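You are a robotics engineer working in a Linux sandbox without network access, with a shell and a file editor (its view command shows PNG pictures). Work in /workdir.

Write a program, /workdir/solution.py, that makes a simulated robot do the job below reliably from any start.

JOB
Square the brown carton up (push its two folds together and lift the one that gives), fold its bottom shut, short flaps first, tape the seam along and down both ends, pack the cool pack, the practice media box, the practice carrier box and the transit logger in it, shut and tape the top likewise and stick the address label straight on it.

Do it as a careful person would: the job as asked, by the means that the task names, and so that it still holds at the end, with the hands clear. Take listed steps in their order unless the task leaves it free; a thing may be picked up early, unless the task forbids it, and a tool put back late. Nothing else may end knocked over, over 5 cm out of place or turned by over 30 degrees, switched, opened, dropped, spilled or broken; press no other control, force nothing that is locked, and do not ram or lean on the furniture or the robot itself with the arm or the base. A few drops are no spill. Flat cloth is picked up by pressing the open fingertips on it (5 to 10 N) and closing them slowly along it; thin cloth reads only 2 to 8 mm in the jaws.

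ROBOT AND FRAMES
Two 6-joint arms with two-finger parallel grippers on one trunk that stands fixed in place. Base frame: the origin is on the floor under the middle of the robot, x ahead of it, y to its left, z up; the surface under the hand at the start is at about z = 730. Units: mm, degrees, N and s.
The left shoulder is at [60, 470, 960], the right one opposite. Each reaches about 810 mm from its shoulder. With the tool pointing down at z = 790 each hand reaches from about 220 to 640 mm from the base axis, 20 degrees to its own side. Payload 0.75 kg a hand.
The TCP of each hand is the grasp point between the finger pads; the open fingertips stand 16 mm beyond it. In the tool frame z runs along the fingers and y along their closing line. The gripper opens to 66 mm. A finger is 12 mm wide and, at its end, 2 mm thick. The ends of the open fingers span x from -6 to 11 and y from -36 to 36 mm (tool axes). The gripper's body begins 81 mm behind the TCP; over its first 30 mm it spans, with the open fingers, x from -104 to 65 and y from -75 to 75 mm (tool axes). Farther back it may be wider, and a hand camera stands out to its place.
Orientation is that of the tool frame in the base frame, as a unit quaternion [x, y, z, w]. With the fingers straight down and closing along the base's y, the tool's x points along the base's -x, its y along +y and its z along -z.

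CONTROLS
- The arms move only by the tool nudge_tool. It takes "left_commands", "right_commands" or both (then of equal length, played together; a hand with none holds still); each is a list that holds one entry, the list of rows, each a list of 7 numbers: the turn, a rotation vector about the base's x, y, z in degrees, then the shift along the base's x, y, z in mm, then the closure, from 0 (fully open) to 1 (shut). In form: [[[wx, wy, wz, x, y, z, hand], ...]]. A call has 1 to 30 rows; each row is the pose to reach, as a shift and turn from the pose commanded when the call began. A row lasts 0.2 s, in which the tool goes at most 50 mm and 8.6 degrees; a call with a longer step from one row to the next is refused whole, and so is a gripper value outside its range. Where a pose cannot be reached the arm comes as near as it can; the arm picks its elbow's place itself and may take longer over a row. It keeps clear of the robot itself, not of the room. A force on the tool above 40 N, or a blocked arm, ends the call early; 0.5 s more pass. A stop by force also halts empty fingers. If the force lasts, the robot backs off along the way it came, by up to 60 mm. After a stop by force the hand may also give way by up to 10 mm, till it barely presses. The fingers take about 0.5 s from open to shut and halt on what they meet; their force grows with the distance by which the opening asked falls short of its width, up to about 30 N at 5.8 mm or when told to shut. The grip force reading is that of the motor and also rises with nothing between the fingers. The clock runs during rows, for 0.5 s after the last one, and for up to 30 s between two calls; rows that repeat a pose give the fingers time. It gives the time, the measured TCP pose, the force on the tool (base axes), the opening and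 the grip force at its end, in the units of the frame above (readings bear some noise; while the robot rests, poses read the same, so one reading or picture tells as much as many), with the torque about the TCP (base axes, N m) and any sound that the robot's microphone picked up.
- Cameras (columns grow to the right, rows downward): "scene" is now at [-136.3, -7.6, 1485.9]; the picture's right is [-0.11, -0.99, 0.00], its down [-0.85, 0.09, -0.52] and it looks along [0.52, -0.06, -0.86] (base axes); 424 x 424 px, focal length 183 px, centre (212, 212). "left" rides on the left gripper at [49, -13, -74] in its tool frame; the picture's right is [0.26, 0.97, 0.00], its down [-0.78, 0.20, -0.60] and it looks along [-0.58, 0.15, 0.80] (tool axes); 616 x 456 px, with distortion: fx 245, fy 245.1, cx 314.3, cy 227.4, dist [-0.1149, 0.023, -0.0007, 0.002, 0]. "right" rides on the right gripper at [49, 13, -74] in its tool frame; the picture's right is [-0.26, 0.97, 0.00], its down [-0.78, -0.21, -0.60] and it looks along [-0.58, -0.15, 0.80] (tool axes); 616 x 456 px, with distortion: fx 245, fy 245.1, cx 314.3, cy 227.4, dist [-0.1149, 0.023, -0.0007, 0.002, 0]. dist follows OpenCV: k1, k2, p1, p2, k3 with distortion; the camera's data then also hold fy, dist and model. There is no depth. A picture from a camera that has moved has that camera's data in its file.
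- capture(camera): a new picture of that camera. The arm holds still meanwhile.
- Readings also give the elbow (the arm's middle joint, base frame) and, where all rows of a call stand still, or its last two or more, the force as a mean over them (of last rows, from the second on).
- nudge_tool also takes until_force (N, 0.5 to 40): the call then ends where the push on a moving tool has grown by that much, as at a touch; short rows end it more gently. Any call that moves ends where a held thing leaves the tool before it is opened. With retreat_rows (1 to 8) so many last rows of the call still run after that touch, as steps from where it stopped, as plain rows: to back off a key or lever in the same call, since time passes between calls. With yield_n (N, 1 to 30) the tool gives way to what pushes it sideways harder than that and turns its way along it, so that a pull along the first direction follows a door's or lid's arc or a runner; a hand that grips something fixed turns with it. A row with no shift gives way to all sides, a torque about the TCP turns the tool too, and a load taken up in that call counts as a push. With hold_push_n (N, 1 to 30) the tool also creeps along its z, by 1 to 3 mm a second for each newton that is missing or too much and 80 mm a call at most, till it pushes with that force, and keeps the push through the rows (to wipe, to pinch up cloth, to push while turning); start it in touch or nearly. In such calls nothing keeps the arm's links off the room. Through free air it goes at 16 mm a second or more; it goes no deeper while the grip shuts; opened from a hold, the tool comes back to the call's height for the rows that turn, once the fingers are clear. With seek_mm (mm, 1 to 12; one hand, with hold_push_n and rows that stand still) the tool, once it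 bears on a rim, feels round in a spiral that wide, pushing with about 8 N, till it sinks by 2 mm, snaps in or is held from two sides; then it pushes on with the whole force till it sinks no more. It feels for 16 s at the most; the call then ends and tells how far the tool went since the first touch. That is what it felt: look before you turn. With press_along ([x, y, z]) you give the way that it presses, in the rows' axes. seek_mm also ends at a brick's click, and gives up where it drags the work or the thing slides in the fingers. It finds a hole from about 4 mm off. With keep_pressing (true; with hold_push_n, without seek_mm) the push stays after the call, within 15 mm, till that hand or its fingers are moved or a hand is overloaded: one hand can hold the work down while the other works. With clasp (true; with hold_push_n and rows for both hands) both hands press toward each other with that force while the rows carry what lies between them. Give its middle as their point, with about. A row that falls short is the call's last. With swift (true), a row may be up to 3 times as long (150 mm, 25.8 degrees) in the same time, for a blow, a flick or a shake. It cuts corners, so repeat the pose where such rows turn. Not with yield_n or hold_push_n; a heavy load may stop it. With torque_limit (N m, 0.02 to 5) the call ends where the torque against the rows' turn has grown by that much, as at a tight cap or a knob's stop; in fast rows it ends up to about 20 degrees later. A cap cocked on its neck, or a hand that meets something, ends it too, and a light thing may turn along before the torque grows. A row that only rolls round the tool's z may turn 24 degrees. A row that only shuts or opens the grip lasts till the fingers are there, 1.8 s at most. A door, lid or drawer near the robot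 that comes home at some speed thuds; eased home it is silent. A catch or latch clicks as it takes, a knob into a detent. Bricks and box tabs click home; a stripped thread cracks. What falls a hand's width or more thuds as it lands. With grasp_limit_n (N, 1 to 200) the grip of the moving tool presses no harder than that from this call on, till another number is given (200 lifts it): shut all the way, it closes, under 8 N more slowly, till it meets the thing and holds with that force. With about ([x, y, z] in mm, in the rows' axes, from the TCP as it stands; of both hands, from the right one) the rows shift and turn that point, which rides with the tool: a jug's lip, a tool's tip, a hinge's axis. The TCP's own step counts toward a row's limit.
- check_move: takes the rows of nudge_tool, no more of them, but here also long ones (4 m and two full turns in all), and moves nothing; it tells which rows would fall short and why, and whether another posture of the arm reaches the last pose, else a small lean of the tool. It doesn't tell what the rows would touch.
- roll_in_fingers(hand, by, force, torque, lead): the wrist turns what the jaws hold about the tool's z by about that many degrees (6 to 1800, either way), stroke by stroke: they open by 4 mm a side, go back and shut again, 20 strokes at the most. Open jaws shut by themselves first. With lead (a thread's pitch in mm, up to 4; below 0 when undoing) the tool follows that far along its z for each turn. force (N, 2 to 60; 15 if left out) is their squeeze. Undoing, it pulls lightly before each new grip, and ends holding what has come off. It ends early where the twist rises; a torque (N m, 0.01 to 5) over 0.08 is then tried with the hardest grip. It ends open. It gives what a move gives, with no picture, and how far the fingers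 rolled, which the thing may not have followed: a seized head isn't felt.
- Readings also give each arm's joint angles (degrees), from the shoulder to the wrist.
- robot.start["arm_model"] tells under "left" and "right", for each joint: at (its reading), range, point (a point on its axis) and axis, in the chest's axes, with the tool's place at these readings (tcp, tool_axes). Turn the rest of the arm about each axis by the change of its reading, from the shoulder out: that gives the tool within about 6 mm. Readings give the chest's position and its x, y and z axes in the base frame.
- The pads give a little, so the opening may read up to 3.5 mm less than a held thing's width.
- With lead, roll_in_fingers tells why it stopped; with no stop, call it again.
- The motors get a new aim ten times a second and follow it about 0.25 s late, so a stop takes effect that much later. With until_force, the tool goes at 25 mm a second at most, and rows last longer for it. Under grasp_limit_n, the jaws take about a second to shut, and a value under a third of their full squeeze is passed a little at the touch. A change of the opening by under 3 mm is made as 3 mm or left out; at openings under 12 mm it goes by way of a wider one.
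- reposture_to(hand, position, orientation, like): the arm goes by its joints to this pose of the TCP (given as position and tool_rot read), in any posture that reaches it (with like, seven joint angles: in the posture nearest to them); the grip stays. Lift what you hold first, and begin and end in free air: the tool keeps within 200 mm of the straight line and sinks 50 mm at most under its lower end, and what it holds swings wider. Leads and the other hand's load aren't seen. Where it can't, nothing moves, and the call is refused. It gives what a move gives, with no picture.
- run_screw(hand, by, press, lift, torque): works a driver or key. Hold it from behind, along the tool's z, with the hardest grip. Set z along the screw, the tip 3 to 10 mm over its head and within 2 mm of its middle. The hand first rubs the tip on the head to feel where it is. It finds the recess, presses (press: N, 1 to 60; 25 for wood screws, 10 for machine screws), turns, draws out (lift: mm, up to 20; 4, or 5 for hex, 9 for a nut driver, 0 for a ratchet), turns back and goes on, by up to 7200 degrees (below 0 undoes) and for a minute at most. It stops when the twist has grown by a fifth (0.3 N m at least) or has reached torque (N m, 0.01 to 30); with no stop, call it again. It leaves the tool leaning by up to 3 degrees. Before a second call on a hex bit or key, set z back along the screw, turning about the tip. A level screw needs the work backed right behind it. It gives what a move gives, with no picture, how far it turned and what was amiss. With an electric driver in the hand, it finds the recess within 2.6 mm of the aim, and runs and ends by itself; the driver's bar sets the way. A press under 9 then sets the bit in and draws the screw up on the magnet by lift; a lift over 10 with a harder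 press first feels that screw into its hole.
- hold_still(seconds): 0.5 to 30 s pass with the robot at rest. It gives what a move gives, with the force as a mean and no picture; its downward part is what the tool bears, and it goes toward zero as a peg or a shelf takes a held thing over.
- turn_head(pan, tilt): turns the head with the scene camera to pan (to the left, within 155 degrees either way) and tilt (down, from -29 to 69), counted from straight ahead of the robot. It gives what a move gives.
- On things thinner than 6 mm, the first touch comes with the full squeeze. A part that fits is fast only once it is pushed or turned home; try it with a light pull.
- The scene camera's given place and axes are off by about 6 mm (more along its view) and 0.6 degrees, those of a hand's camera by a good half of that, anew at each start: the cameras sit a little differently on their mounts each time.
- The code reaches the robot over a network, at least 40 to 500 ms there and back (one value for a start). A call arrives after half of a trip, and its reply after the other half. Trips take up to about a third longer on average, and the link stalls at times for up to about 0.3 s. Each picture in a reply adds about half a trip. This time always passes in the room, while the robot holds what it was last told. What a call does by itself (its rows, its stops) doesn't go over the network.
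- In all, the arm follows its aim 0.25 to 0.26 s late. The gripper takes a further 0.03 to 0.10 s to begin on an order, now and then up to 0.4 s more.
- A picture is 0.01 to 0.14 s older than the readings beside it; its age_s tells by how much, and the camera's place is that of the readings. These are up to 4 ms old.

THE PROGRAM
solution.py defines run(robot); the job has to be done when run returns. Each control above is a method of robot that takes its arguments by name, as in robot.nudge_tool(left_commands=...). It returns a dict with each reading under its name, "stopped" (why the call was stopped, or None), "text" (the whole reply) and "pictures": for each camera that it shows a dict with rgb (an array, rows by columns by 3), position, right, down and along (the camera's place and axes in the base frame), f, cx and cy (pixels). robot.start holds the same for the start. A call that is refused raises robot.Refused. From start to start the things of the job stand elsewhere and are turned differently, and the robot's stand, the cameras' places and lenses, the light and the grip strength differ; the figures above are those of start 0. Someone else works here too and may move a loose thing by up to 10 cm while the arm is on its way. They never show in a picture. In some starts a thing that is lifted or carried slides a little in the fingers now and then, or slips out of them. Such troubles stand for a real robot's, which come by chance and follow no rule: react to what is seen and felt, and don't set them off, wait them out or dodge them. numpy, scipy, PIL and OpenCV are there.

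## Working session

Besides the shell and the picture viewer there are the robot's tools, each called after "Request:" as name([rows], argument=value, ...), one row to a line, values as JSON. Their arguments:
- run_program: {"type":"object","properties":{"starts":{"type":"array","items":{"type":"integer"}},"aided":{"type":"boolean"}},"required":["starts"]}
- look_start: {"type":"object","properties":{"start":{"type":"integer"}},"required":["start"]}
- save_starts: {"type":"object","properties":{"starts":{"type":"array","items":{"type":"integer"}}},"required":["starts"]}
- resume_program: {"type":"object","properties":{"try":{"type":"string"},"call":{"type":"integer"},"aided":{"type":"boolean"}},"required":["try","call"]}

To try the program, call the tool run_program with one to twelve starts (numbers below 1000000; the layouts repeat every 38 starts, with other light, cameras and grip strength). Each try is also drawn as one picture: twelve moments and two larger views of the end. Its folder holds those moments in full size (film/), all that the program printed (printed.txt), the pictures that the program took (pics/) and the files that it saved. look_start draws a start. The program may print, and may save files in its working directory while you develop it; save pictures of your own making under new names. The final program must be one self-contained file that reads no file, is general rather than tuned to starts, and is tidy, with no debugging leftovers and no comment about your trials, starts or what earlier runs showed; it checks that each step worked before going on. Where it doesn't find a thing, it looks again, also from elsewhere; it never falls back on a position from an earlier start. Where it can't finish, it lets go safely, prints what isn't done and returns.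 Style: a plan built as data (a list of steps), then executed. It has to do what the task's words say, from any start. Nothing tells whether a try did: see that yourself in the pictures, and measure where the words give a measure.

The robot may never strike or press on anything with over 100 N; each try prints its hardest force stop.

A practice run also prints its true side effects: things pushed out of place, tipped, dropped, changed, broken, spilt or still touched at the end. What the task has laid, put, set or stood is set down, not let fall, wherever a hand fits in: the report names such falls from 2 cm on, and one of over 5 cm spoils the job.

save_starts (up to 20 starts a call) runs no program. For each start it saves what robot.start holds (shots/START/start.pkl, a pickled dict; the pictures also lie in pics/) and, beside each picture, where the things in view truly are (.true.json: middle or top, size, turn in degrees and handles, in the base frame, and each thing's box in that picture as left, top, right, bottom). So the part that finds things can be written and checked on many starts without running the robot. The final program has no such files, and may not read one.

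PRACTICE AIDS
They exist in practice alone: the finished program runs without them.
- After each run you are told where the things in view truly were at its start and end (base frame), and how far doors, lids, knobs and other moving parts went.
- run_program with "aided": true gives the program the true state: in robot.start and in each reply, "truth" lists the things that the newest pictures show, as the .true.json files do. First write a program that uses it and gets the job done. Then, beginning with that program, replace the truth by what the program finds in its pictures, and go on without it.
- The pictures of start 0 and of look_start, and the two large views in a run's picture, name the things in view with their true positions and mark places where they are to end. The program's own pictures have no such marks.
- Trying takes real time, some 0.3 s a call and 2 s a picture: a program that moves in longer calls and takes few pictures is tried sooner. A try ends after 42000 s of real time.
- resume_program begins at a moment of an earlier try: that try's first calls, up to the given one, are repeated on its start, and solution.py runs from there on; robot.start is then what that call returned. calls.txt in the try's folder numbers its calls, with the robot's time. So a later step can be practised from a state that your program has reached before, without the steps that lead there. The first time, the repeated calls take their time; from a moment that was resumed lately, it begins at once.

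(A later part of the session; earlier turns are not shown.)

```bash
cd /workdir && cat src/g_carton.py
```

```text
# ---------------------------------------------------------------- opening the flat carton

def next_slide(job, place):
    """From where to where the flat carton's outline is to slide. Lest the hands cross, it is turned round in two goes."""
    if abs(place.yaw) < 100:
        return place, job.flat_spot
    turn = -np.copysign(90, place.yaw)
    return FLAT.swung(place, 2 * turn), FLAT.swung(job.flat_spot, turn)


def sliding_way(job):
    """Places through which the flat carton slides without brushing the tape gun."""
    start, end = next_slide(job, job.places[FLAT])
    gun = job.places[GUN].world(np.vstack([disc(124, 27, 5, 53)[0], skin((-62, 0, 5), (70, 11, 5))]))
    way = [start]
    for share in np.linspace(0, 1, 7)[1:]:
        place = start.toward(end, share)
        while FLAT.blocks(place)[0].gap(gun) < 8:
            place = place._replace(y=place.y + 3)
        way.append(place)
    return way


def sliding_spots(start, end):
    """Where the hands press on the flat carton: as far as can be from the robot's stand and from the end of its reach."""
    def awkwardness(pair):
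        return max(abs(stop.world(Y * along)[0] - 400) for stop in (start, end) for along in pair) - 0.7 * pair[0]

    pair = min((vec(78, -130) - inward for inward in range(0, 91, 15)), key=awkwardness)
    return [vec(np.clip(0.5 * (390 - start.world(Y * along)[0]), -35, 50), along, 0) for along in pair]


def slide_flat(job):
    rig = job.rig

    def hands(flat, z, press=0.0, drag=0.0, at=None):
        station, (start, end) = {}, next_slide(job, flat)
        place = at or start
        for arm, spot in zip(rig.arms, sliding_spots(start, end)):
            near, far = sorted((start, end), key=lambda stop: norm(stop.world(spot) - arm.shoulder))
            x, y, _ = far.world(spot) - arm.shoulder
            heading = bearing(y, x) - far.yaw + np.clip((far.yaw - near.yaw) / 2, -28, 28)
            R = rot_z(heading) @ rot_y(-np.clip((np.hypot(x, y) - 535) / 3.5, 6, 28)) @ DOWN
            onward = unit(end.world(spot) - start.world(spot)) @ place.R
            station[arm] = place.tip(spot + Z * z, R, onward * drag - Z * press)
        return station

    def above(flat):
        station = hands(flat, 85)
        if (station[rig.left].p - station[rig.right].p) @ (rig.left.now.p - rig.right.now.p) < 0:  # they would meet on the way
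            job.park(*rig.arms)
        return station

    for _ in range(5):
        clear_room(job)
        supposed, flat = job.places[FLAT], job.approach(FLAT, above)
        if Place.distance(*next_slide(job, flat)) < 16:
            return
        if abs(flat.yaw - supposed.yaw) > 90:  # it will sweep another part of the table
            continue
        way = sliding_way(job)
        rig.move(hands(flat, 28), speed=20)
        rig.move(hands(flat, 10, 4), speed=6)
        rig.move(*(hands(flat, 10, 4, 3, at=place) for place in way), speed=9, turn=2.5)
        rig.move(hands(flat, 85, at=way[-1]), speed=15)
        job.places[FLAT] = way[-1]
        job.find(FLAT, *rig.arms)
    raise Trouble("the flat carton does not follow the fingers")


def buckle(job):
    """Push the folds together and lift the right one. Gives the carton's place and where the folds' fingers stood."""
    rig, (left, right) = job.rig, job.rig.arms

    def hands(flat, left_tip, right_tip, left_force=ZERO, right_force=ZERO):
        return {left: flat.tip(left_tip, sideways(left, 22), left_force), right: flat.tip(right_tip, sideways(right, 0), right_force)}

    def tips():
        return [flat.local(arm.now.tip) * (0, 1, 1) for arm in rig.arms]

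    flat = job.approach(FLAT, *(lambda flat, z=z: hands(flat, (0, 126, z), (0, -280, z)) for z in (85, 22)))
    if flat.distance(job.flat_spot) > 25:
        raise Trouble("the flat carton is off its spot")
    rig.move(hands(flat, (0, 126, 0), (0, -280, -3), (0, 0, -5)), speed=5)
    pin, heel = tips()
    if max(pin[2], heel[2]) > 7:
        raise Trouble("a finger came down on the carton")
    rig.move(hands(flat, pin, heel + Z * 4, (0, 0, -8)))
    heel[1] = pin[1] - 388

    def squeeze(push, lift=0, press=0):
        return hands(flat, pin, heel + (0, lift ** 2 / 500, lift), (0, -0.7 * push, -10), (0, push, -press))

    rig.move(squeeze(3, 4), squeeze(4, press=5), squeeze(8, press=4), speed=3.5)
    heel = tips()[1]
    push = min(16 + 1.5 * job.attempt, 21)
    rig.move(squeeze(8, 18), speed=3)
    span = np.subtract(*tips())[1]
    rig.move(squeeze(push, 18), speed=4, hold=3)
    rig.move(squeeze(push, 45), squeeze(14, 68), speed=3.5)
    if span - np.subtract(*tips())[1] < 12.5:
        rig.move(squeeze(3, 4), hands(flat, pin + (0, 5, 15), heel + (0, -12, 15)), speed=8)
        raise Trouble("neither fold gave")
    return flat, pin, heel


def open_up(job):
    """Raise the fold that has given till the carton stays open."""
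    rig, (left, right) = job.rig, job.rig.arms

    def fold(angle, push=0.0, off=ZERO):
        c, s = cos_sin(angle)
        return {right: flat.tip(heel + (0, 150 * (1 - c), 150 * s - angle / 10) + off, sideways(right, 0), Y * push)}

    if not job.box:
        slide_flat(job)
        flat, pin, heel = buckle(job)
        del job.places[FLAT]
        job.box = Box(*flat.world((0, pin[1] - 195, 0))[:2], flat.yaw, 0, -90, -64, 0, 0, 0, 0, ON_FLAPS).resting()
        rig.move({left: flat.tip(pin, sideways(left, 28), (0, -1, -5)), **fold(38, 2)}, speed=8)
        rig.move(*(fold(angle, 1) for angle in (45, 56, 67, 80, 67, 56, 45)), speed=12)
        rig.move({left: flat.tip(pin + (0, 15, 40), sideways(left, 28)), **fold(45, off=(0, -45, 15))}, speed=12)
    job.box, agreement = job.box.fitted(rig.look("scene", *rig.arms), shear=8)
    if job.box.shear < -74 or agreement < 0.85:
        job.box, job.places[FLAT] = None, job.flat_spot
        raise Trouble("the carton has stayed flat")


def square_up(job):
    """Bend the lying carton as far past square as it goes, for it springs back.

    The right hand pushes its upper corner against the left hand at its lower one. Before that has to make way,
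    the right hand bears down, so that the table holds the carton.
    """
    rig, (left, right) = job.rig, job.rig.arms

    def base(box):
        return Place(*box.middle.world(-Y * HALF_WIDTH * cos_sin(box.shear)[1])[:2], box.yaw)

    def pin(box, off=ZERO, press=0.0):
        return {left: base(box).tip(vec(0, 127, 4) + off, sideways(left, 37), -press * vec(0, 0.2, 1))}

    def corner(box, angle, off=ZERO, force=ZERO):
        c, s = cos_sin(angle)
        return {right: base(box).tip(vec(0, -105 - 146 * c, 150 * s - 12) + off, rot_x(21) @ DOWN, force, finger=-1)}

    def leaning(box, y, shear):
        return box._replace(**Place(*base(box).world(Y * y)[:2], box.yaw)._asdict(), shear=shear).resting()

    def squat(box):
        return max(box.shear + 82, job.slant)

    def hands(out, up):
        return lambda box: {**pin(box, (0, out / 3, up + 20)), **corner(box, squat(box), (0, -out, up))}

    if job.attempt and abs(job.see_box(shear=8).shear) < 20:
        return
    if abs(base(job.box).y - job.flat_spot.y) > 110:
        raise Trouble("the carton has slid too near the other things")
    box = job.approach(None, hands(40, 50), hands(21, 0), shear=8)
    rig.move(pin(box, press=3.5), speed=5)
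    rig.move(*(corner(box, angle, force=Y) for angle in np.linspace(squat(box), 89, 6)), speed=9)
    off = ZERO
    for _ in range(6):
        span = base(box).local(left.now.tip)[1] - base(box).local(right.now.tip)[1]
        lack = vec(0, span - 196, 26 - (right.now.p[2] - right.goal.p[2]))
        if lack.max() < 4:
            break
        off = off + np.clip(lack, 0, 10) * (0, 0.8, -1)
        rig.move(corner(box, 89, off, Y), speed=4)
    height = right.now.p[2]
    rig.move(*(pin(box, way) for way in ((0, 12, 8), (0, 70, 80), (0, 180, 200))), speed=20)
    missed = lack[2] > 12
    if missed or right.now.p[2] < height - 8:
        rig.move(corner(box, 75, (0, -10, 20)), corner(box, 90, (0, -80, 60)), speed=12)
        job.slant += -5 if missed else 4
        job.box = box if missed else leaning(box, 30, -55)
        raise Trouble("the carton's corner is not under the finger")
    rig.move(*(corner(box, angle, off + Z * max(0.7 * (angle - 115), 0), Y) for angle in np.linspace(96, 137, 7)), speed=8)
    rig.move(corner(box, 125, Z * 26), corner(box, 95, (0, -15, 44)), corner(box, 90, (0, -80, 60)), speed=12)
    job.box = leaning(box, -15, -12)
    if abs(job.see_box(shear=6).shear) > 25:
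        raise Trouble("the carton sprang back out of square")


# ---------------------------------------------------------------- carrying the carton between the hands

def clasp(arm, middle, turn, tilt, gap=0.0, force=0.0, spot=ZERO, roll=0.0, spin=0.0, grip=OPEN):
    """Fingertips against an end wall of the carton, which is turned by turn about its middle."""
    R = turn @ rot_y(roll) @ sideways(arm, 90 - tilt) @ rot_z(spin)
    inward = -arm.side * turn[:, 1]
    edge = np.clip(29 * R[:, 0] @ inward, -5, 5)
    return middle.pose(turn @ spot - inward * (HALF_LENGTH + gap), R, vec(edge, 0, FINGER), inward * force, grip)


def raised(place, by):
    return place._replace(z=place.z + by)


def stand_up(job):
    """Turn the lying carton so that its bottom flaps point up."""
    rig, (left, right) = job.rig, job.rig.arms

    def hands(middle, angle, gap=0.0, force=7.0):
        shared = dict(middle=middle, turn=rot_y(angle), gap=gap, force=0 if gap else force, spot=Z * 26)
        return {left: clasp(left, tilt=16, roll=-45, **shared),
                right: clasp(right, tilt=16 * (1 - angle / 45), roll=45, spin=180, **shared)}

    start = job.approach(None, lambda box: hands(raised(box.middle, 80), 0, 60), lambda box: hands(box.middle, 0, 25), shear=4).middle
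    end = job.folding_spot._replace(z=ON_FLAPS)
    rig.move(hands(start, 0), speed=6)
    rig.move(hands(raised(start, 30), 0), speed=10)
    rig.move(*(hands(raised(end, 50), angle) for angle in range(0, 91, 15)), hands(raised(end, 12), 90), speed=14, turn=5)
    rig.move(hands(raised(end, -3), 90), speed=4)
    rig.move(hands(end, 90, 25), hands(raised(end, 120), 90, 90), speed=15)
    job.box = job.box._replace(**end._asdict(), pitch=0)
    job.see_box(shear=4)


def slide_box(job, spot, within):
    """Slide the standing carton to a spot."""
    rig = job.rig

    def hands(middle, gap=0.0):
        relief = np.clip(3 * (max(job.box.yaw, spot.yaw) - 18), 0, 45)  # keeps the left wrist off its stops
        stretch = 0.7 * max(relief - 12, 0)  # and the right one within its reach
        return {arm: clasp(arm, middle, rot_z(job.box.shear), tilt, gap, 0 if gap else 6, Z * (33 - abs(roll) / 2), roll, 180)
                for arm, tilt, roll in zip(rig.arms, (16, 26 + stretch), (relief, -stretch))}

    for _ in range(3):
        if job.box.middle.distance(spot) < within:
            return
        start = job.approach(None, lambda box: hands(raised(box.middle, 70), 55), lambda box: hands(box.middle, 22)).middle
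        end = spot._replace(z=start.z)
        rig.move(hands(start), speed=6)
        rig.move(hands(raised(start, 3)), hands(raised(end, 3)), speed=8, turn=2)
        rig.move(hands(end), speed=5)
        rig.move(hands(end, 25), hands(raised(end, 70), 55), speed=15)
        job.box = job.box._replace(**end._asdict())
        job.see_box()
    if job.box.middle.distance(spot) > 2 * within:
        raise Trouble("the carton does not slide to its spot")


def turn_over(job):
    """Set the carton on its taped bottom: the left hand turns it, the shut right one is the pivot."""
    rig, (left, right) = job.rig, job.rig.arms

    def hands(middle, angle, gap=0.0):
        force, turn = 0 if gap else 7, rot_y(-angle) @ rot_z(job.box.shear)
        pivot = turn @ (0, -HALF_LENGTH, -19) + Y * HALF_LENGTH
        return {left: clasp(left, middle, turn, 14 * cos_sin(angle)[0], gap, force, Z * -19),
                right: clasp(right, middle, np.eye(3), 14, gap, force, pivot, spin=180, grip=SHUT)}

    start = job.approach(None, lambda box: hands(raised(box.middle, 100), 0, 70), lambda box: hands(box.middle, 0, 25)).middle
    end = job.folding_spot._replace(z=ON_BOTTOM)
    high = end._replace(z=180)
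    rig.move(hands(start, 0), speed=6)
    rig.move(hands(raised(start, 40), 0), hands(high, 0), speed=10, turn=2)
    rig.move(*(hands(high, angle) for angle in range(15, 181, 15)), turn=5)
    rig.move(hands(raised(end, 15), 180), speed=10)
    rig.move(hands(raised(end, -2), 180), speed=4)
    rig.move(hands(raised(end, 4), 180, 25), hands(raised(end, 160), 180, 70), speed=15)
    job.box, job.taped = Box(*end, 0, -job.box.shear, 0, 0, 0, 0, ON_BOTTOM), False
    job.see_box()


# ---------------------------------------------------------------- the flaps

LOCKING = 19  # from this fold on, a long flap keeps the short ones down


def inspect(job):
    """Look at the carton from both ends, to see how far its flaps are folded."""
    relief = rot_z(min(24 - job.box.yaw, 0))  # the wrists follow the carton's turn only so far
    job.travel({arm: job.box.lid.tip((0, 185 * arm.side, 55), relief @ sideways(arm, 80)) for arm in job.rig.arms})
    views, free = job.rig.look("scene", *job.rig.arms), dict.fromkeys(FLAPS, 24)
    box, agreement = job.box.fitted(views, **free)
    if agreement < 0.9:
        raise Trouble("the carton does not stand as it should")
    if not job.taped:
        upright = box._replace(near=min(box.near, 0), far=min(box.far, 0))
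        box = box.or_else(upright.fitted(views, x=0, y=0, yaw=0, near=16, far=16)[0], views)
    job.box = box._replace(**{flap: min(getattr(box, flap), 90) for flap in FLAPS})
    return views


def spread_flaps(job):
    """Bend the long flaps outward, to let the hand in."""
    rig = job.rig

    def hands(box, angle, back=0.0, up=0.0):
        c, s = cos_sin(angle)
        station = {}
        for arm in rig.arms:
            mirror = vec(-arm.side, 1, 1)
            outward = vec(c, 0, -s) * mirror
            point = vec(75 + 55 * s, 0, 55 * c + up) * mirror - outward * (back + 4)
            R = rot_y(arm.side * (12 - angle / 10)) @ sideways(arm, 40)
            station[arm] = box.rim.tip(point, R, ZERO if back else outward * 4.5, SHUT)
        return station

    box = job.approach(None, lambda box: hands(box, 0, 16, 70))
    rig.move(hands(box, 0, 16), speed=25)
    rig.settle(*rig.arms)
    rig.move(*(hands(box, angle) for angle in (0, 15, 30, 45)), speed=8)
    rig.move(hands(box, 5, 10), hands(box, 0, 12, 70), speed=15)
    job.box = box._replace(near=-14, far=-14)
    inspect(job)
    if max(job.box.near, job.box.far) > -6:
        raise Trouble("the long flaps do not stay apart")


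def fold_short_flaps(job):
    rig = job.rig

    def hands(box, angle, out=0.0, up=0.0):
        radius = np.interp(angle, (30, 60, 90, 120), (55, 52, 42, 36)) + up
        lean = np.interp(angle, (0, 30, 60, 90, 120), (78, 55, 30, 22, 18))
        c, s = cos_sin(angle)
        off = out + 3 + 5 * abs(cos_sin(angle + lean)[0])
        push = 0 if out else (40 + 1.5 * angle) / radius
        return {arm: box.rim.tip((0, arm.side * (110 - radius * s + off * c), radius * c + off * s - 3.75), sideways(arm, lean),
                                 -push * vec(0, arm.side * c, s)) for arm in rig.arms}

    slide_box(job, job.folding_spot, 30)
    box = job.approach(None, lambda box: hands(box, 0, 60, 20), lambda box: hands(box, 0, 22), shear=3, near=8, far=8)
    rig.move(*(hands(box, angle) for angle in range(0, 91, 10)), speed=8, turn=4)
    rig.move(hands(box, 108), speed=4)
    rig.move(hands(box, 90), hands(box, 60), hands(box, 45, 20), hands(box, 40, 50, 80), speed=15)
    job.box = box._replace(left=50, right=50, shear=np.clip(box.shear, -2.4, 2.4))
    inspect(job)
    if min(job.box.left, job.box.right) < 33:
        raise Trouble("the short flaps do not stay folded")


def on_long_flap(box, side, angle, y, R, radius=56.0, off=0.0, press=0.0, finger=0):
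    """Fingertips on the outside of the near (-1) or far (1) long flap, bending it to the angle, or off it."""
    c, s = cos_sin(angle)
    outward = vec(side * c, 0, s)
    point = vec(side * (77 - radius * s), y, radius * c) + outward * (3 + off)
    force = ZERO if off else -outward * min(45 + 2.9 * angle, 226) / radius - Z * press
    return box.rim.tip(point, R, force, OPEN if finger else SHUT, finger)


def fold_far_flap(job):
    """Both hands hold the short flaps down while the right one rolls the far flap over them; the left one creases it."""
    rig, (left, right) = job.rig, job.rig.arms

    def near_hand(box, point, lean=55, force=ZERO):
        return {left: box.rim.tip(point, rot_z(-14) @ sideways(left, lean), force)}

    def far_hand(box, point, roll=0, force=ZERO):
        return {right: box.rim.tip(point, rot_y(-min(1.1 * roll, 22)) @ sideways(right, 52) @ rot_z(-roll), force, finger=-1)}

    def astride(box, y, z):
        near, far = (55 * cos_sin(min(fold, 0))[1] for fold in (box.near, box.far))
        return {**near_hand(box, (near - 74, y, z + 5)), **far_hand(box, (34 - far, -y, z))}

    def crease(angle, radius=56, **contact):
        return {left: on_long_flap(box, 1, angle, 25, sideways(left, 12), radius, finger=-1, **contact)}

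    if job.box.far > LOCKING:
        return
    slide_box(job, job.folding_spot, 35)
    box = job.approach(None, lambda box: astride(box, 120, 110), near=8, far=8)
    rig.move(astride(box, 84, 50), speed=20)
    rig.move({**near_hand(box, (-74, 84, 26)), **far_hand(box, (25, -86, 22))}, speed=8)
    rig.settle(left, right, tries=2)
    rig.move({**near_hand(box, (-74, 84, -8), force=(0, 0, -10)), **far_hand(box, (25, -86, -8), 0, (0, 0, -11))}, speed=8)
    rig.move(*(far_hand(box, (25, -86, -8), roll, (-roll / 30, 0, -11)) for roll in (20, 40, 57)), turn=4)
    rig.move(near_hand(box, (-70, 84, 90), 40), crease(45, off=35), speed=15)
    rig.move(crease(45, off=12), speed=12)
    rig.settle(left)
    rig.move(crease(45), crease(60, press=1.5), speed=6)
    rig.bear_down(left)
    rig.move(*(far_hand(box, (x, -86, -8), roll, (0, 0, -1)) for x, roll in ((20, 40), (18, 18))), turn=4)
    rig.move(far_hand(box, (14, -90, 8), 18), far_hand(box, (5, -140, 16), 18), speed=6)
    rig.move({**crease(75, 54, press=2), **far_hand(box, (5, -160, 25), 18)}, crease(90, 52, press=5), speed=6)
    rig.move(crease(70, 54), crease(45, off=5), near_hand(box, (5, 45, 90), 25), speed=12)
    job.box = box._replace(far=47, left=88, right=88)
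    inspect(job)
    if job.box.far <= LOCKING:
        raise Trouble("the far flap does not stay over the short ones")


def fold_near_flap(job):
    """The left hand holds the far flap and with it the carton down, the right one folds."""
    rig, (left, right) = job.rig, job.rig.arms

    def hand(arm, box, angle, **contact):
        return {arm: on_long_flap(box, arm.side, angle, 30 * arm.side, sideways(arm, 28), **contact)}

    def hands(box, off):
        return {**hand(left, box, min(box.far, 44), off=off), **hand(right, box, box.near, off=1.6 * off)}

    def sweep(arm, start, press, creased=False):
        return [hand(arm, box, angle, radius=62 - angle / 9, press=press * (angle == 90), off=float(creased and angle < 75))
                for angle in np.linspace(start, 90, 6)]

    slide_box(job, job.folding_spot, 40)
    box = job.approach(None, lambda box: {arm: pose.shifted(Z * 40) for arm, pose in hands(box, 18).items()}, near=6)
    rig.move(hands(box, 12), speed=15)
    rig.settle(left, right, tries=2)
    rig.move(hands(box, 0.5), *sweep(left, 50, 6, creased=True), speed=5)
    rig.move(*sweep(right, box.near, 3), speed=7)
    rig.move(*({**hand(left, box, angle, off=off), **hand(right, box, angle, off=off)} for angle, off in ((70, 0), (45, 8), (30, 50))),
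             speed=12)
    job.box = box._replace(near=47, far=47)
    inspect(job)
    if min(job.box.near, job.box.far) < 38:
        raise Trouble("the long flaps spring back too far")
```

```bash
cd /workdir && cat src/d_rig.py src/z_plan.py
```

```text
# ---------------------------------------------------------------- the robot

ROOM = Place(0, 0, 0)
TABLE_TOP = Block(ROOM, (0, -999, -99), (999, 999, 0))
STAND_PLATE = Block(ROOM, (-999, -595, 30), (180, 595, 103))


class Rig:
    """Moves the arms and takes pictures. A station is a dict that gives a Pose for each arm that is to move."""

    def __init__(self, robot):
        self.robot = robot
        self.left, self.right = self.arms = Arm("left"), Arm("right")
        self.cameras = {arm: Camera(arm.name, arm) for arm in self.arms}
        self.cameras["scene"] = Camera("scene")
        self.heard = ""
        self.reply = None
        self.read(robot.start)
        for arm in self.arms:
            arm.find_aim()
            arm.start_afresh(OPEN)

    def read(self, reply):
        self.reply = reply
        self.heard += "".join(f" {value}" for key, value in reply.items() if "sound" in key or "heard" in key)
        for arm in self.arms:
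            arm.read(reply)

    def look(self, *cameras):
        cameras = [self.cameras[key] for key in cameras]
        return [View(camera, self.robot.capture(camera=camera.name)["pictures"][camera.name]) for camera in cameras]

    def play(self, track, **options):
        """Send a track (for each row, each arm's aim and closure) to the robot."""
        while track:
            origin = {arm: arm.pose(arm.aim) for arm in track[0]}
            last, rows, sent = dict(origin), {arm: [] for arm in origin}, []
            while track and len(sent) < 30:
                poses = {arm: arm.pose(*order) for arm, order in track[0].items()}
                if any(norm(pose.p - last[arm].p) > 49 or norm(turn_of(pose.R @ last[arm].R.T)) > 8.4
                       for arm, pose in poses.items()):
                    track.insert(0, {arm: ((arm.aim + aim) / 2, grip) for arm, (aim, grip) in track[0].items()})
                    continue
                for arm, pose in poses.items():
                    row = (*turn_of(pose.R @ origin[arm].R.T), *(pose.p - origin[arm].p), pose.grip)
                    rows[arm].append([float(value) for value in row])
                    arm.aim = track[0][arm][0]
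                last = poses
                sent.append(track.pop(0))
            self.read(self.robot.nudge_tool(**{arm.name + "_commands": [rows[arm]] for arm in rows}, **options))
            stopped = self.reply["stopped"] or ""
            if stopped or "short by" in self.reply["text"]:
                self.read(self.robot.hold_still(seconds=0.5))
                for arm in self.arms:
                    arm.find_aim()
                losers = [arm for arm in self.arms if len(arm.carried) and f"{arm.name} hand): the held thing left" in stopped]
                for arm in losers:
                    arm.load, arm.carried = NO_LOAD
                done = np.argmin([sum(norm(aim - arm.aim) for arm, (aim, _) in row.items()) for row in sent])
                lack = max(norm(arm.pose(aim).p - arm.pose(arm.aim).p) for arm, (aim, _) in sent[done].items())
                if "the held thing left" in stopped and not losers:
                    track = sent[done:] + track
                elif lack < 15 and not stopped:
                    track = sent[done + 1:] + track
                else:
                    for arm in self.arms:
                        arm.start_afresh(arm.goal.grip)
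                    kind = Overload if "force" in stopped and not losers else Trouble
                    raise kind(stopped.split(";")[0].split(" (the")[0] or "a pose was out of reach")

    def move(self, *stations, speed=30.0, turn=6.0, hold=0, **options):
        """Go through the stations on straight lines, at speed mm and turn degrees a row at the most."""
        arms = [arm for arm in self.arms if any(arm in station for station in stations)]
        track = []
        for station in stations:
            legs = {arm: (arm.goal, station.get(arm, arm.goal)) for arm in arms}
            turns = {arm: turn_of(b.R @ a.R.T) for arm, (a, b) in legs.items()}
            rows = max(max(norm(b.p - a.p + 1.2 * (b.force - a.force)) / speed, norm(turns[arm]) / turn)
                       for arm, (a, b) in legs.items())
            for share in np.linspace(0, 1, int(rows + 0.999) + 1 + (rows < 0.001))[1:]:
                track.append({})
                for arm, (a, b) in legs.items():
                    pose = Pose(a.p + (b.p - a.p) * share, rotation(turns[arm] * share) @ a.R,
                                a.grip if b.grip is None else b.grip, a.force + (b.force - a.force) * share,
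                                b.lever if b.force.any() else a.lever)
                    track[-1][arm] = arm.command(arm.joints(pose, arm.goal_q), pose)
        self.play(track + track[-1:] * hold, **options)

    def settle(self, *arms, within=2.0, tries=3):
        """Take up what the soft joints have left of the last move. For hands in free air only."""
        for _ in range(tries):
            row = {}
            for arm in arms:
                if arm.miss() > within:
                    miss = np.clip(arm.goal_q - arm.q, -2, 2)
                    miss *= abs(miss) > 0.07
                    arm.bias = np.clip(arm.bias + miss, -2, 2)
                    arm.slack = np.where(miss * arm.slack < 0, 0.6 * np.sign(miss), arm.slack)
                    row[arm] = arm.command(arm.goal_q, arm.goal)
            if not row:
                return
            self.play([row])

    def ease(self, arm):
        """Stop pressing, and stay put."""
        arm.start_afresh(arm.goal.grip)
        arm.slack = np.zeros(6)
        self.move({arm: arm.goal})

    def bear_down(self, arm):
        """Press harder till the hand is as low as it should be. Gives what it still lacks."""
        for _ in range(3):
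            lack = arm.now.p[2] - arm.goal.p[2]
            if lack > 3.5:
                self.move({arm: arm.goal._replace(force=arm.goal.force - Z * min(0.5 * lack, 2.5))})
        return arm.now.p[2] - arm.goal.p[2]

    def route(self, arm, end, obstacles):
        """A way through joint space to end that keeps the hand off the obstacles and off the other hand."""
        other = self.arms[arm is self.left]
        other_hand = other.surface(other.goal)[::5]

        def clearance(q):
            points = arm.surface(arm.pose(q))
            between = np.linalg.norm(points[::5, None] - other_hand, axis=2).min() - 45
            gaps = between, STAND_PLATE.gap(points) - 25, *(block.gap(points) for block in [TABLE_TOP, *obstacles])
            return np.minimum(gaps, 30)

        def raised(q, by):
            return q - vec(0, by, 0, 0, 0, 0)

        def worst(way):
            return min((clearance(q) - enough).min()
                       for a, b in zip(way, way[1:]) for q in np.linspace(a, b, int(abs(a - b).max() / 7) + 3))

        start = arm.goal_q
        enough = np.minimum(clearance(start), clearance(end)) - 3
        rated = []
        for first, last in ((0, 0), (0, 12), (12, 0), (12, 12), (0, 25), (25, 0), (25, 25), (40, 40)):
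            way = [start, raised(start, first), raised(end, last), end]
            rated.append((worst(way), way))
            if rated[-1][0] >= 0:
                break
        return max(rated, key=lambda entry: entry[0])[1]

    def travel(self, station, obstacles, speed=42.0, turn=7.5):
        """Go to a station through joint space, round the obstacles."""
        ways = {}
        for arm, pose in station.items():
            way = self.route(arm, arm.joints(pose), obstacles)
            way = np.vstack([np.linspace(a, b, 25) for a, b in zip(way, way[1:])])
            poses = [arm.pose(q) for q in way]
            steps = [max(norm(a.p - b.p) / speed, norm(turn_of(a.R @ b.R.T)) / turn, abs(change).max() / 10, 1e-6)
                     for a, b, change in zip(poses, poses[1:], np.diff(way, axis=0))]
            ways[arm] = way, np.cumsum([0, *steps])
            arm.bias = arm.bias * 0.5
        rows = int(max(marks[-1] for _, marks in ways.values())) + 2
        pace = np.cumsum([min(1, 0.35 * min(row + 1, rows + 1 - row)) for row in range(rows + 1)])
        track = [{} for _ in pace]
        for arm, (way, marks) in ways.items():
            grip = arm.goal.grip if station[arm].grip is None else station[arm].grip
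            for row, share in zip(track, pace / pace[-1]):
                q = vec(*(np.interp(share * marks[-1], marks, joint) for joint in way.T))
                row[arm] = arm.command(q, arm.pose(q, grip))
        self.play(track)
        for arm in station:
            arm.refine_aim()


# ---------------------------------------------------------------- the plan

def stand_back(job):
    job.park(*job.rig.arms)


Step = namedtuple("Step", "name action arguments tries", defaults=((), 3))
PLAN = [
    Step("calibrate and find the things", survey),
    Step("open the flat carton", open_up, tries=5),
    Step("square it up", square_up),
    Step("stand it bottom up", stand_up),
    Step("fold the short bottom flaps", fold_short_flaps),
    Step("fold the far bottom flap", fold_far_flap),
    Step("fold the near bottom flap", fold_near_flap),
    Step("tape the bottom", tape_seam, tries=5),
    Step("bring the carton back if it has shifted", slide_box, (TAPING_SPOT, 35)),
    Step("turn the carton over", turn_over),
    Step("spread the top flaps", spread_flaps),
    Step("pack the cool pack", pack, (COOL_PACK, 50, 0, -14), tries=5),
    Step("pack the practice media box", pack, (MEDIA_BOX, -55, 25, 15), tries=5),
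    Step("pack the practice carrier box", pack, (CARRIER_BOX, 50, 0, -14), tries=5),
    Step("pack the transit logger", pack, (LOGGER, -52, 25, 12), tries=5),
    Step("fold the short top flaps", fold_short_flaps),
    Step("fold the far top flap", fold_far_flap),
    Step("fold the near top flap", fold_near_flap),
    Step("tape the top", tape_seam, tries=5),
    Step("bring the carton back if it has shifted again", slide_box, (TAPING_SPOT, 35)),
    Step("stick the address label on", stick_label, tries=4),
    Step("smooth the label down", smooth_label, tries=2),
    Step("take the hands clear", stand_back),
]


def let_go(job):
    """Put down what the hands hold and take them clear of the work."""
    rig = job.rig
    for arm, (thing, place, pose) in list(job.held.items()):
        if not len(arm.carried) or thing is not LABEL and arm.gap < 8:
            x, y, _ = ZERO if thing is LABEL else arm.now.p - pose.p
            job.places[thing] = place._replace(x=place.x + x, y=place.y + y)
            job.fallen = None if thing is LABEL else thing
            job.release(arm)
    grips = {arm: SHUT if arm in job.held else min(arm.goal.grip, closure(arm.gap + 12)) for arm in rig.arms}
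    rig.move({arm: arm.now.gripping(grips[arm]) for arm in rig.arms}, speed=8)
    rig.move({arm: arm.goal.shifted(Z * 8 - arm.goal.R[:, 2] * 25) for arm in rig.arms}, speed=8)
    rig.move({arm: arm.goal.shifted(Z * np.clip(1000 - arm.goal.p[2], 0, 90) + Y * 25 * arm.side) for arm in rig.arms}, speed=15)
    for arm, (thing, place, pose) in list(job.held.items()):
        if thing is GUN:
            put_gun_back(job)
        elif thing is not LABEL:
            job.travel({arm: pose.shifted(Z * 65).gripping(SHUT)}, speed=16, turn=4)
            set_down(job, arm, place, pose)
    job.park(*rig.arms)
    if job.fallen is GUN:
        fetch_fallen_gun(job)
    elif job.fallen:
        find_fallen_item(job)


def take_stock(job):
    """See what has become of the carton."""
    if job.box:
        job.box = job.box.fitted(job.rig.look("scene", *job.rig.arms), shear=4)[0]
        if not job.box.pitch and not job.held:
            inspect(job)


def succeeds(name, action, *arguments):
    try:
        action(*arguments)
    except Exception as trouble:  # whatever has gone wrong, the hands have to let go
        print(f"{name}: {trouble}")
        return False
    return True


def recover(job):
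    if any(succeeds("letting go", let_go, job) for _ in range(3)):
        succeeds("looking again", take_stock, job)


def perform(job, step):
    for job.attempt in range(step.tries):
        if succeeds(step.name, step.action, job, *step.arguments):
            return True
        recover(job)
    return False


def run(robot):
    job = Job(robot)
    for index, step in enumerate(PLAN):
        if not perform(job, step):
            succeeds("putting the label back", return_label, job)
            succeeds("standing back", stand_back, job)
            print("Not done:", "; ".join(step.name for step in PLAN[index:]))
            return
    print("Done.")
```

```bash
cd /workdir && cat src/h_tape.py
```

```text
# ---------------------------------------------------------------- taping

TAPING_SPOT = Place(418, -119, 21.5)
GUN_GRIP, GUN_ROLLER, GUN_WEIGHT = vec(49, 0, 17), vec(234, -33, 29), vec(125, 10, 29)
GUN_TOE, GUN_RIDGE = vec(243, -38, 0), unit((-88, 108, 0))  # the line on which it rests when its handle is propped up
GUN_HOLD = rot_y(-4) @ DOWN
GUN_ALOFT = vec(43, -18, 122, -104, 116, -10)
FIRST_YAW = 20  # the most with which the wrist gets the gun to the first end
LAST_BEND = 42  # a straighter elbow at the last end makes the joints' friction read as a great force
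WALL = HALF_LENGTH + 12  # where the roller's axis is when it touches an end wall
LANDING = -101  # where it comes down on the top
HEADINGS = (-118, -100, -25, 60, 108, 119), (-4, 3, -5, -11, -20, -36)  # places along the seam, and the gun's lean


def warmth(view, full=0.15):
    """For each pixel: 1 where it is reddish, like the tape, and -1 where it is bluish, like the gun."""
    r, g, b = channels(view)
    return np.clip((r - b) / (r + g + b + 0.05) / full, -1, 1)


class HeldGun:
    """How the tape gun sits in the right hand, and the strokes that its roller makes on the carton."""

    def __init__(self, job):
        self.job, self.rig, self.arm = job, job.rig, job.rig.right
        self.slip = self.hub_error = np.zeros(2)
        self.overhang = self.aside = self.steering = 0.0
        self.laid, self.pressure = LANDING, 9.0
        for self.skew in range(7):
            if self.arm.joints(self.at(WALL + 2, -14, -68)[self.arm])[2] > ELBOW_KINK + LAST_BEND:
                break

    def in_tool(self, points, slip):
        return (points - GUN_GRIP + X * self.overhang) @ rotation((0, *slip)).T @ GUN_HOLD

    def means(self, values, view, points, slips):
        placed = np.array([self.in_tool(points, slip) for slip in slips]) @ self.arm.now.R.T + self.arm.now.p
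        return sample(values, view, placed).mean(1)

    def seen_overhang(self):
        """How far the gun has slid forward in the fingers, by where its handle seems to end."""
        view, = self.rig.look(self.arm)
        values, xs = warmth(view), np.arange(30, 150)
        along = [self.means(values, view, np.array([(x, y, 43) for y in (-2, 1, 4)]), [self.slip])[0] for x in xs]
        return max((xs[np.cumsum(along).argmin()] + self.overhang - 72) / 2.2, -5)

    def seen_slip(self):
        """How far the gun has turned in the fingers: by the hub in its roll and, where it shows, by its roller's black end."""
        view, = self.rig.look(self.arm)
        slips = np.mgrid[-20:22, -12:12:0.5].reshape(2, -1).T
        slips = slips[slips @ (1, -2) <= 30]  # beyond that, the handle's end would be taken for the hub
        roll, hub = (self.means(warmth(view), view, np.vstack([disc(*GUN_HUB, radius)[0] for radius in radii]), slips)
                     for radii in ((39, 43, 47), (25, 29, 33)))
        if (roll - hub).max() < 0.2 or not 15 < self.arm.gap < 28:
            raise Trouble("the tape gun has slipped")
        unlikely = 0.012 * np.maximum(abs(slips[:, 1]), 2)
        guess, level = slips[(roll - hub - unlikely).argmax()] + self.hub_error, colours(view)[2]
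        around = cv2.morphologyEx(np.pad(level, ((0, 21), (0, 0))), cv2.MORPH_CLOSE, np.ones((21, 1)))[:-21]
        changes, end = np.mgrid[-4:4.1:0.25, -5:5.1:0.5].reshape(2, -1).T, GUN_ROLLER + skin((-8, -9, 25), (8, 9, 25), 4)
        darkness, colour = (self.means(values, view, end, guess + changes) for values in (1 - level / (around + 0.03), warmth(view, 0.5)))
        scores = darkness - np.maximum(colour - 0.27, 0) - 0.006 * (changes ** 2).sum(1)
        change = changes[scores.argmax()] * (scores.max() > 0.5)
        self.hub_error = np.clip(self.hub_error + 0.3 * change, -4.5, 4.5)
        return guess + change

    def measure(self, rolling=False):
        """A roller that bears on the card does not skid. The hand follows it till the gun is upright, and then steers it."""
        pitch, twist = self.seen_slip()
        self.slip = np.clip(pitch, min(self.slip[0], -1), max(self.slip[0], 2)) if rolling else pitch, twist
        self.steering = np.clip(self.roller((pitch, twist))[0] - self.aside - 2, -12, 3) if rolling else self.steering / 2

    def at(self, y, z, heading=None, force=(0, 0)):
        """The roller at y along the seam and z above it, the gun's head turned from straight down toward y."""
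        c, s = cos_sin(np.interp(y, *HEADINGS) if heading is None else heading)
        lid, righting = self.job.box.lid, rot_y(np.clip(self.slip[0], -1, 6) - self.slip[0])
        yaws = min(FIRST_YAW - lid.yaw, 0), self.steering, self.steering, self.skew
        R = rot_z(np.interp(y, (-115, -90, 82, 108), yaws)) @ frame(-X, (0, s, -c)) @ righting @ GUN_HOLD
        return {self.arm: lid.pose((self.aside, y, z), R, self.in_tool(GUN_ROLLER, self.slip), (0, *force), SHUT)}

    def roller(self, slip=None):
        return self.job.box.lid.local(self.arm.now.p + self.arm.now.R @ self.in_tool(GUN_ROLLER, self.slip if slip is None else slip))

    def lay(self, *stations, **pace):
        """Move, and tell how often tape was heard to come off the roll."""
        before = self.rig.heard.count("rip")
        self.rig.move(*stations, **pace)
        return self.rig.heard.count("rip") - before

    def insist(self, stroke, *arguments):
        """Make a stroke, if need be again and a little to either side, till it lays tape."""
        holding_down = {self.rig.left: self.rig.left.goal}
        for attempt, self.aside in enumerate((self.aside, -4, 4)):
            try:
                if stroke(attempt, *arguments):
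                    return
            except Overload:  # a stop slackens both arms
                self.rig.move(holding_down, speed=5)
        raise Trouble("no tape comes off the gun")

    def up_the_end(self, attempt):
        """The push grows till the tape takes, and further on the way up, since the gun gives in the fingers."""
        if attempt:
            self.withdraw()
        self.measure()
        self.overhang = self.seen_overhang()
        if self.overhang > 20:
            raise Trouble("the tape gun has slid in the fingers")
        self.measure()
        self.rig.move(self.at(-WALL - 16, -50), speed=12, turn=3)
        self.rig.settle(self.arm, within=3, tries=2)
        self.rig.move(self.at(2 - WALL, -50, force=(3, 0)), speed=3)
        for z, push in ((-50, 7.5), (-47, 9), (-44, 10.5), (-41, 12)):
            if self.lay(self.at(2 - WALL, z, force=(push, 0)), speed=3):
                return self.lay(self.at(2 - WALL, -9, force=(min(push + 2, 13), 0)), self.at(2 - WALL, -5, force=(8, 0)), speed=4)
        return False

    def land(self, y):
        self.rig.move(self.at(self.roller()[1], 27), speed=6, turn=3)
        self.rig.move(self.at(y, 25), speed=8, turn=3)
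        self.measure()
        self.rig.move(self.at(y, 22), speed=5, turn=3)
        self.rig.settle(self.arm, tries=2)
        self.rig.move(self.at(y, 12, force=(0.5, -8)), speed=3)

    def roll(self, end):
        """Roll along the top for as long as tape comes. The pressure is reckoned anew from the height felt on the way."""
        start = self.roller()[1]
        for y in np.linspace(start, end, int(abs(end - start) / 22) + 2):
            self.measure(rolling=True)
            _, felt, z = self.roller()
            if self.lay(self.at(y, np.clip(z, 2, 20), force=(1.5, -self.pressure)), speed=5, turn=2):
                self.laid = self.roller()[1]
            if self.roller()[1] < (felt + y) / 2 - 8:
                raise Trouble("the roller is caught")
            if self.roller()[1] > self.laid + 33:
                self.pressure = min(self.pressure + 1, 11)
                return False
        return True

    def along_the_top(self, attempt, end):
        if attempt:
            self.land(max(self.laid - 40, LANDING))
        return self.roll(end)

    def down_the_end(self, attempt):
        """The roller is drawn ever harder against the wall till tape comes, and only then goes a step further down."""
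        if attempt:
            self.withdraw()
            self.land(70)
            self.roll(108)
        self.rig.move(self.at(118, 12, force=(1.5, -6)), self.at(WALL + 2, 9, -42, (1, -1)), speed=3, turn=2)
        self.measure()
        self.rig.move(self.at(WALL + 6, -14, -68), speed=4, turn=2)
        self.measure()
        y, z, height = WALL + 2, -14, self.roller()[2]
        x, aim, push, most, laid = 0, -9, 2.5, 11, 0
        while push < most and abs(x) < 25 and -64 < height < 2 and laid > -45:
            z += np.clip(aim - height, -14, 4)
            heading = np.interp(self.job.box.lid.z + z, (48, 82), (-60, -69))  # the hand has to stay above the robot's stand
            taken = self.lay(self.at(y - 2, z, heading, (-push, 0)), speed=2.5, turn=1.2)
            x, _, height = self.roller(self.seen_slip())
            y = np.clip(self.roller()[1], WALL - 16, WALL + 2)
            if taken:
                aim, push, laid = max(height - 14, -51), max(push + 0.3, 4.5), height
                most = min(most, push + 2.5) if laid < -35 else most
            else:
                aim, push = aim - 1, push + 1
        return laid < -35

    def withdraw(self):
        """Take the roller off the wall that it may be on, and up."""
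        _, y, z = self.roller()
        if z < 10 and abs(y) > 100 + min(z, 0):
            y = np.sign(y) * (WALL + 10)
        self.rig.move(self.at(y, z), speed=3, turn=2)
        self.rig.move(self.at(y, max(z, 34)), speed=6, turn=2)
        self.rig.settle(self.arm, within=6, tries=2)

    def cut(self):
        """Tip the blade against the tape and draw the gun away."""
        z = self.roller()[2]
        self.rig.move(self.at(WALL - 5, z, -34, (-7, 0)), speed=3, turn=2)
        self.rig.move(self.at(WALL + 16, z + 5), self.at(WALL + 16, 45), self.at(0, 70), self.at(-145, 60), speed=14, turn=3)


def gun_way(job, place, allowance=ZERO, slip=0.0):
    """Stations by which the gun leaves the table. It is tipped onto its head, for held level it would swivel in the fingers."""
    arm, blocks = job.rig.right, job.obstacles(but=GUN)

    def tipped(angle, aside):
        c, s = cos_sin(angle)
        foot = place.toward(Place(255, place.y + aside, 0), angle / 68)
        return foot.pose(GUN_GRIP * (1, 1, c) + Z * 200 * s, rot_y(angle) @ GUN_HOLD, allowance, grip=SHUT)

    def room(pose):
        return min(30, *(block.gap(arm.surface(pose)) for block in blocks))

    asides = sorted(range(-30, 76, 5), key=abs)
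    way = [max((tipped(angle, aside) for aside in asides), key=room) for angle in np.linspace(8, 68 - slip, 9)]
    return [{arm: pose} for pose in (*way, way[-1].shifted((-105, 0, 86)))]


def note_gun_held(job, place, pose):
    arm, gun = job.rig.right, HeldGun(job)
    del job.places[GUN]
    job.held[arm], job.gun = (GUN, place, pose), gun
    arm.carried = gun.in_tool(np.vstack([skin(*block, pitch=45) for block in GUN.bulk]), gun.slip)
    arm.load = (4.5, gun.in_tool(GUN_WEIGHT, gun.slip))
    gun.measure()


def take_gun(job):
    """The nearer its head the gun is held, the firmer; but the fingertips have to get down to the table behind its plate."""
    rig, arm = job.rig, job.rig.right

    def hand(place, lift, back=0):
        return place.pose(GUN_GRIP + (-back, 0, lift), GUN_HOLD, grip=closure(38))

    place = job.approach(GUN, *(lambda place, lift=lift: {arm: hand(place, lift)} for lift in (98, 45, 13)), within=1.5)
    for back in (0, 4, 8, 12):
        pose = hand(place, 0, back)
        if back:
            rig.move({arm: arm.goal.gripping(pose.grip)}, hold=1)
            rig.move({arm: hand(place, 13, back)}, speed=6)
            rig.settle(arm, within=1.5, tries=2)
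        rig.move({arm: pose._replace(force=Z * -3.5)}, speed=3, hold=1)
        rig.ease(arm)
        rig.move({arm: arm.goal.gripping(SHUT)}, hold=3)
        if arm.gap < 21.3:
            note_gun_held(job, place, pose)
            rig.move(*gun_way(job, place, X * back @ GUN_HOLD), speed=11, turn=3)
            rig.travel({arm: arm.pose(GUN_ALOFT, SHUT)}, [], speed=14, turn=4)
            return job.gun
    raise Trouble("the tape gun's handle does not get deep enough into the fingers")


def put_gun_back(job):
    """On the way down the gun's head is kept off the table, on which it would jam."""
    rig, arm, gun, home = job.rig, job.rig.right, job.gun, job.gun_home
    job.travel({arm: arm.pose(GUN_ALOFT, SHUT)}, speed=16, turn=4)
    with contextlib.suppress(Trouble):
        gun.measure()
    slip = np.clip(gun.slip[0], 0, 10)
    head = gun.in_tool(GUN_ROLLER + X * 16, (slip, 0))
    low, *tipping = gun_way(job, home, head - (GUN_ROLLER - GUN_GRIP) @ GUN_HOLD, slip)[::-1]
    rig.travel(low, [], speed=16, turn=4)
    rig.settle(arm, within=5, tries=2)
    rig.move(*tipping, speed=11, turn=3)
    set_down(job, arm, home, home.pose(GUN_GRIP - X * gun.overhang, GUN_HOLD, grip=closure(38)))


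def fallen(x, y, yaw, tilt):
    """The pose of a gun with its toe at x and y, whose handle may have come down on something."""
    return Place(x, y, yaw).pose(ZERO, rotation(GUN_RIDGE * tilt), GUN_TOE)


def fallen_model(*values):
    gun = fallen(*values)
    return [part._replace(faces=part.faces @ gun.R.T + gun.p, due=1.0) for part in GUN.parts]


def find_fallen_gun(job):
    views, fits = job.look_around(job.rig.right), []
    for tilt in (0, 22, 34, 46):
        parts = [part._replace(faces=part.faces - Z * TABLE) for part in fallen_model(0, 0, 0, tilt)]
        guesses = search(Thing(GUN.name, parts, [], GUN.y_range, GUN.yaws), views)
        fits += [fit(fallen_model, (*guess, tilt), (6, 6, 3, 4), views, size=170) for guess in guesses]
    values, agreement = max(fits, key=lambda entry: entry[1])
    if agreement < GUN.likeness:
        raise Trouble("the fallen tape gun is not to be seen")
    return values


def fetch_fallen_gun(job):
    """Draw a gun that has slipped out of the fingers back to its place."""
    rig, arm, home = job.rig, job.rig.right, job.gun_home

    def hand(back):
        gun = fallen(*values)
        return {arm: Pose(gun.p + gun.R @ (GUN_GRIP + Z * back), gun.R @ GUN_HOLD, closure(50))}

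    values = find_fallen_gun(job)
    job.travel(hand(98))
    for back in (45, 4):
        values, _ = fit(fallen_model, values, (4, 4, 2, 2), rig.look("scene", arm), pull=10)
        rig.move(hand(back), speed=10)
    pose = home.pose(GUN_GRIP + Z * 4, GUN_HOLD, grip=closure(38))
    rig.move({arm: arm.goal.gripping(SHUT)}, hold=3)
    note_gun_held(job, home, pose)
    job.fallen = None
    rig.move(*gun_way(job, home)[int(abs(values[3]) / 9)::-1], speed=6, turn=2)
    set_down(job, arm, home, pose)
    job.park(arm)


def bare_spots(job):
    """The spots along the seam and down both ends where the card shows no stronger colour than beside them."""
    scene, *hands = inspect(job)
    box, ends = job.box, dict(zip((1, -1), hands))
    spots = [([scene, ends[np.sign(y)]], y, 0) for y in range(-102, 103, 12)]
    spots += [([ends[side]], side * HALF_LENGTH, -depth) for side in ends for depth in (12, 22, 32, 40)]

    def taped(view, y, z):
        on, beside = (np.median(sample(colours(view)[1], view, box.lid.world([[(side * x, y, z) for x in xs] for side in (1, -1)])))
                      for xs in ((8, 12, 16), (33, 38, 43)))
        return on > 1.2 * beside

    return [(y, z) for witnesses, y, z in spots if not any(taped(view, y, z) for view in witnesses)]


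def tape_seam(job):
    """The left hand holds the flaps shut while the right one runs the gun up one end, along the seam and down the other."""
    rig, (left, right) = job.rig, job.rig.arms

    def astride(box, z, press=0.0):
        middle = FLAP / 2 * (cos_sin(box.near)[1] - cos_sin(box.far)[1]) * min(z / 50, 1)
        return {left: box.lid.tip((middle, 70, z), rot_z(-8) @ sideways(left, 28), -Z * press)}

    def on_far_flap(z, press=0.0):
        return {left: job.box.lid.tip((60, 92, z), rot_z(-42) @ sideways(left, 68), -Z * press, SHUT)}

    def run_the_gun():
        gun.insist(gun.up_the_end)
        rig.move(gun.at(-WALL - 3, 10, force=(3, 1)), gun.at(-WALL, 26), speed=5, turn=3)
        gun.land(LANDING)
        gun.insist(gun.along_the_top, -62)
        gun.overhang += np.clip(gun.roller()[2] - 12, -10, 10)
        gun.insist(gun.along_the_top, -25)
        job.taped = True
        rig.move(astride(job.box, 45), speed=6)
        rig.move(on_far_flap(35), speed=15)
        rig.settle(left, tries=2)
        rig.move(on_far_flap(0, 12), speed=5)
        gun.insist(gun.along_the_top, 108)
        gun.insist(gun.down_the_end)
        gun.cut()

    slide_box(job, TAPING_SPOT, 20)
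    job.park(right)
    box = job.approach(None, lambda box: astride(box, 95))
    rig.move(astride(box, 62), speed=20)
    rig.settle(left, tries=2)
    rig.move(astride(box, 0, 10), speed=6)
    job.box = box._replace(**dict.fromkeys(FLAPS, 90))
    job.see_box()
    gun = take_gun(job)
    job.travel(gun.at(-150, 70), speed=14, turn=3.5)
    try:
        run_the_gun()
    except Trouble:
        gun.withdraw()
        raise
    rig.move(on_far_flap(50), speed=8)
    if not succeeds("putting the tape gun back", put_gun_back, job):
        recover(job)
    if all(bare_spots(job) for _ in range(2)):  # the first look is askew if the carton has shifted
        raise Trouble("the tape has gaps")
    job.box = job.box._replace(**dict.fromkeys(FLAPS, 90))
```

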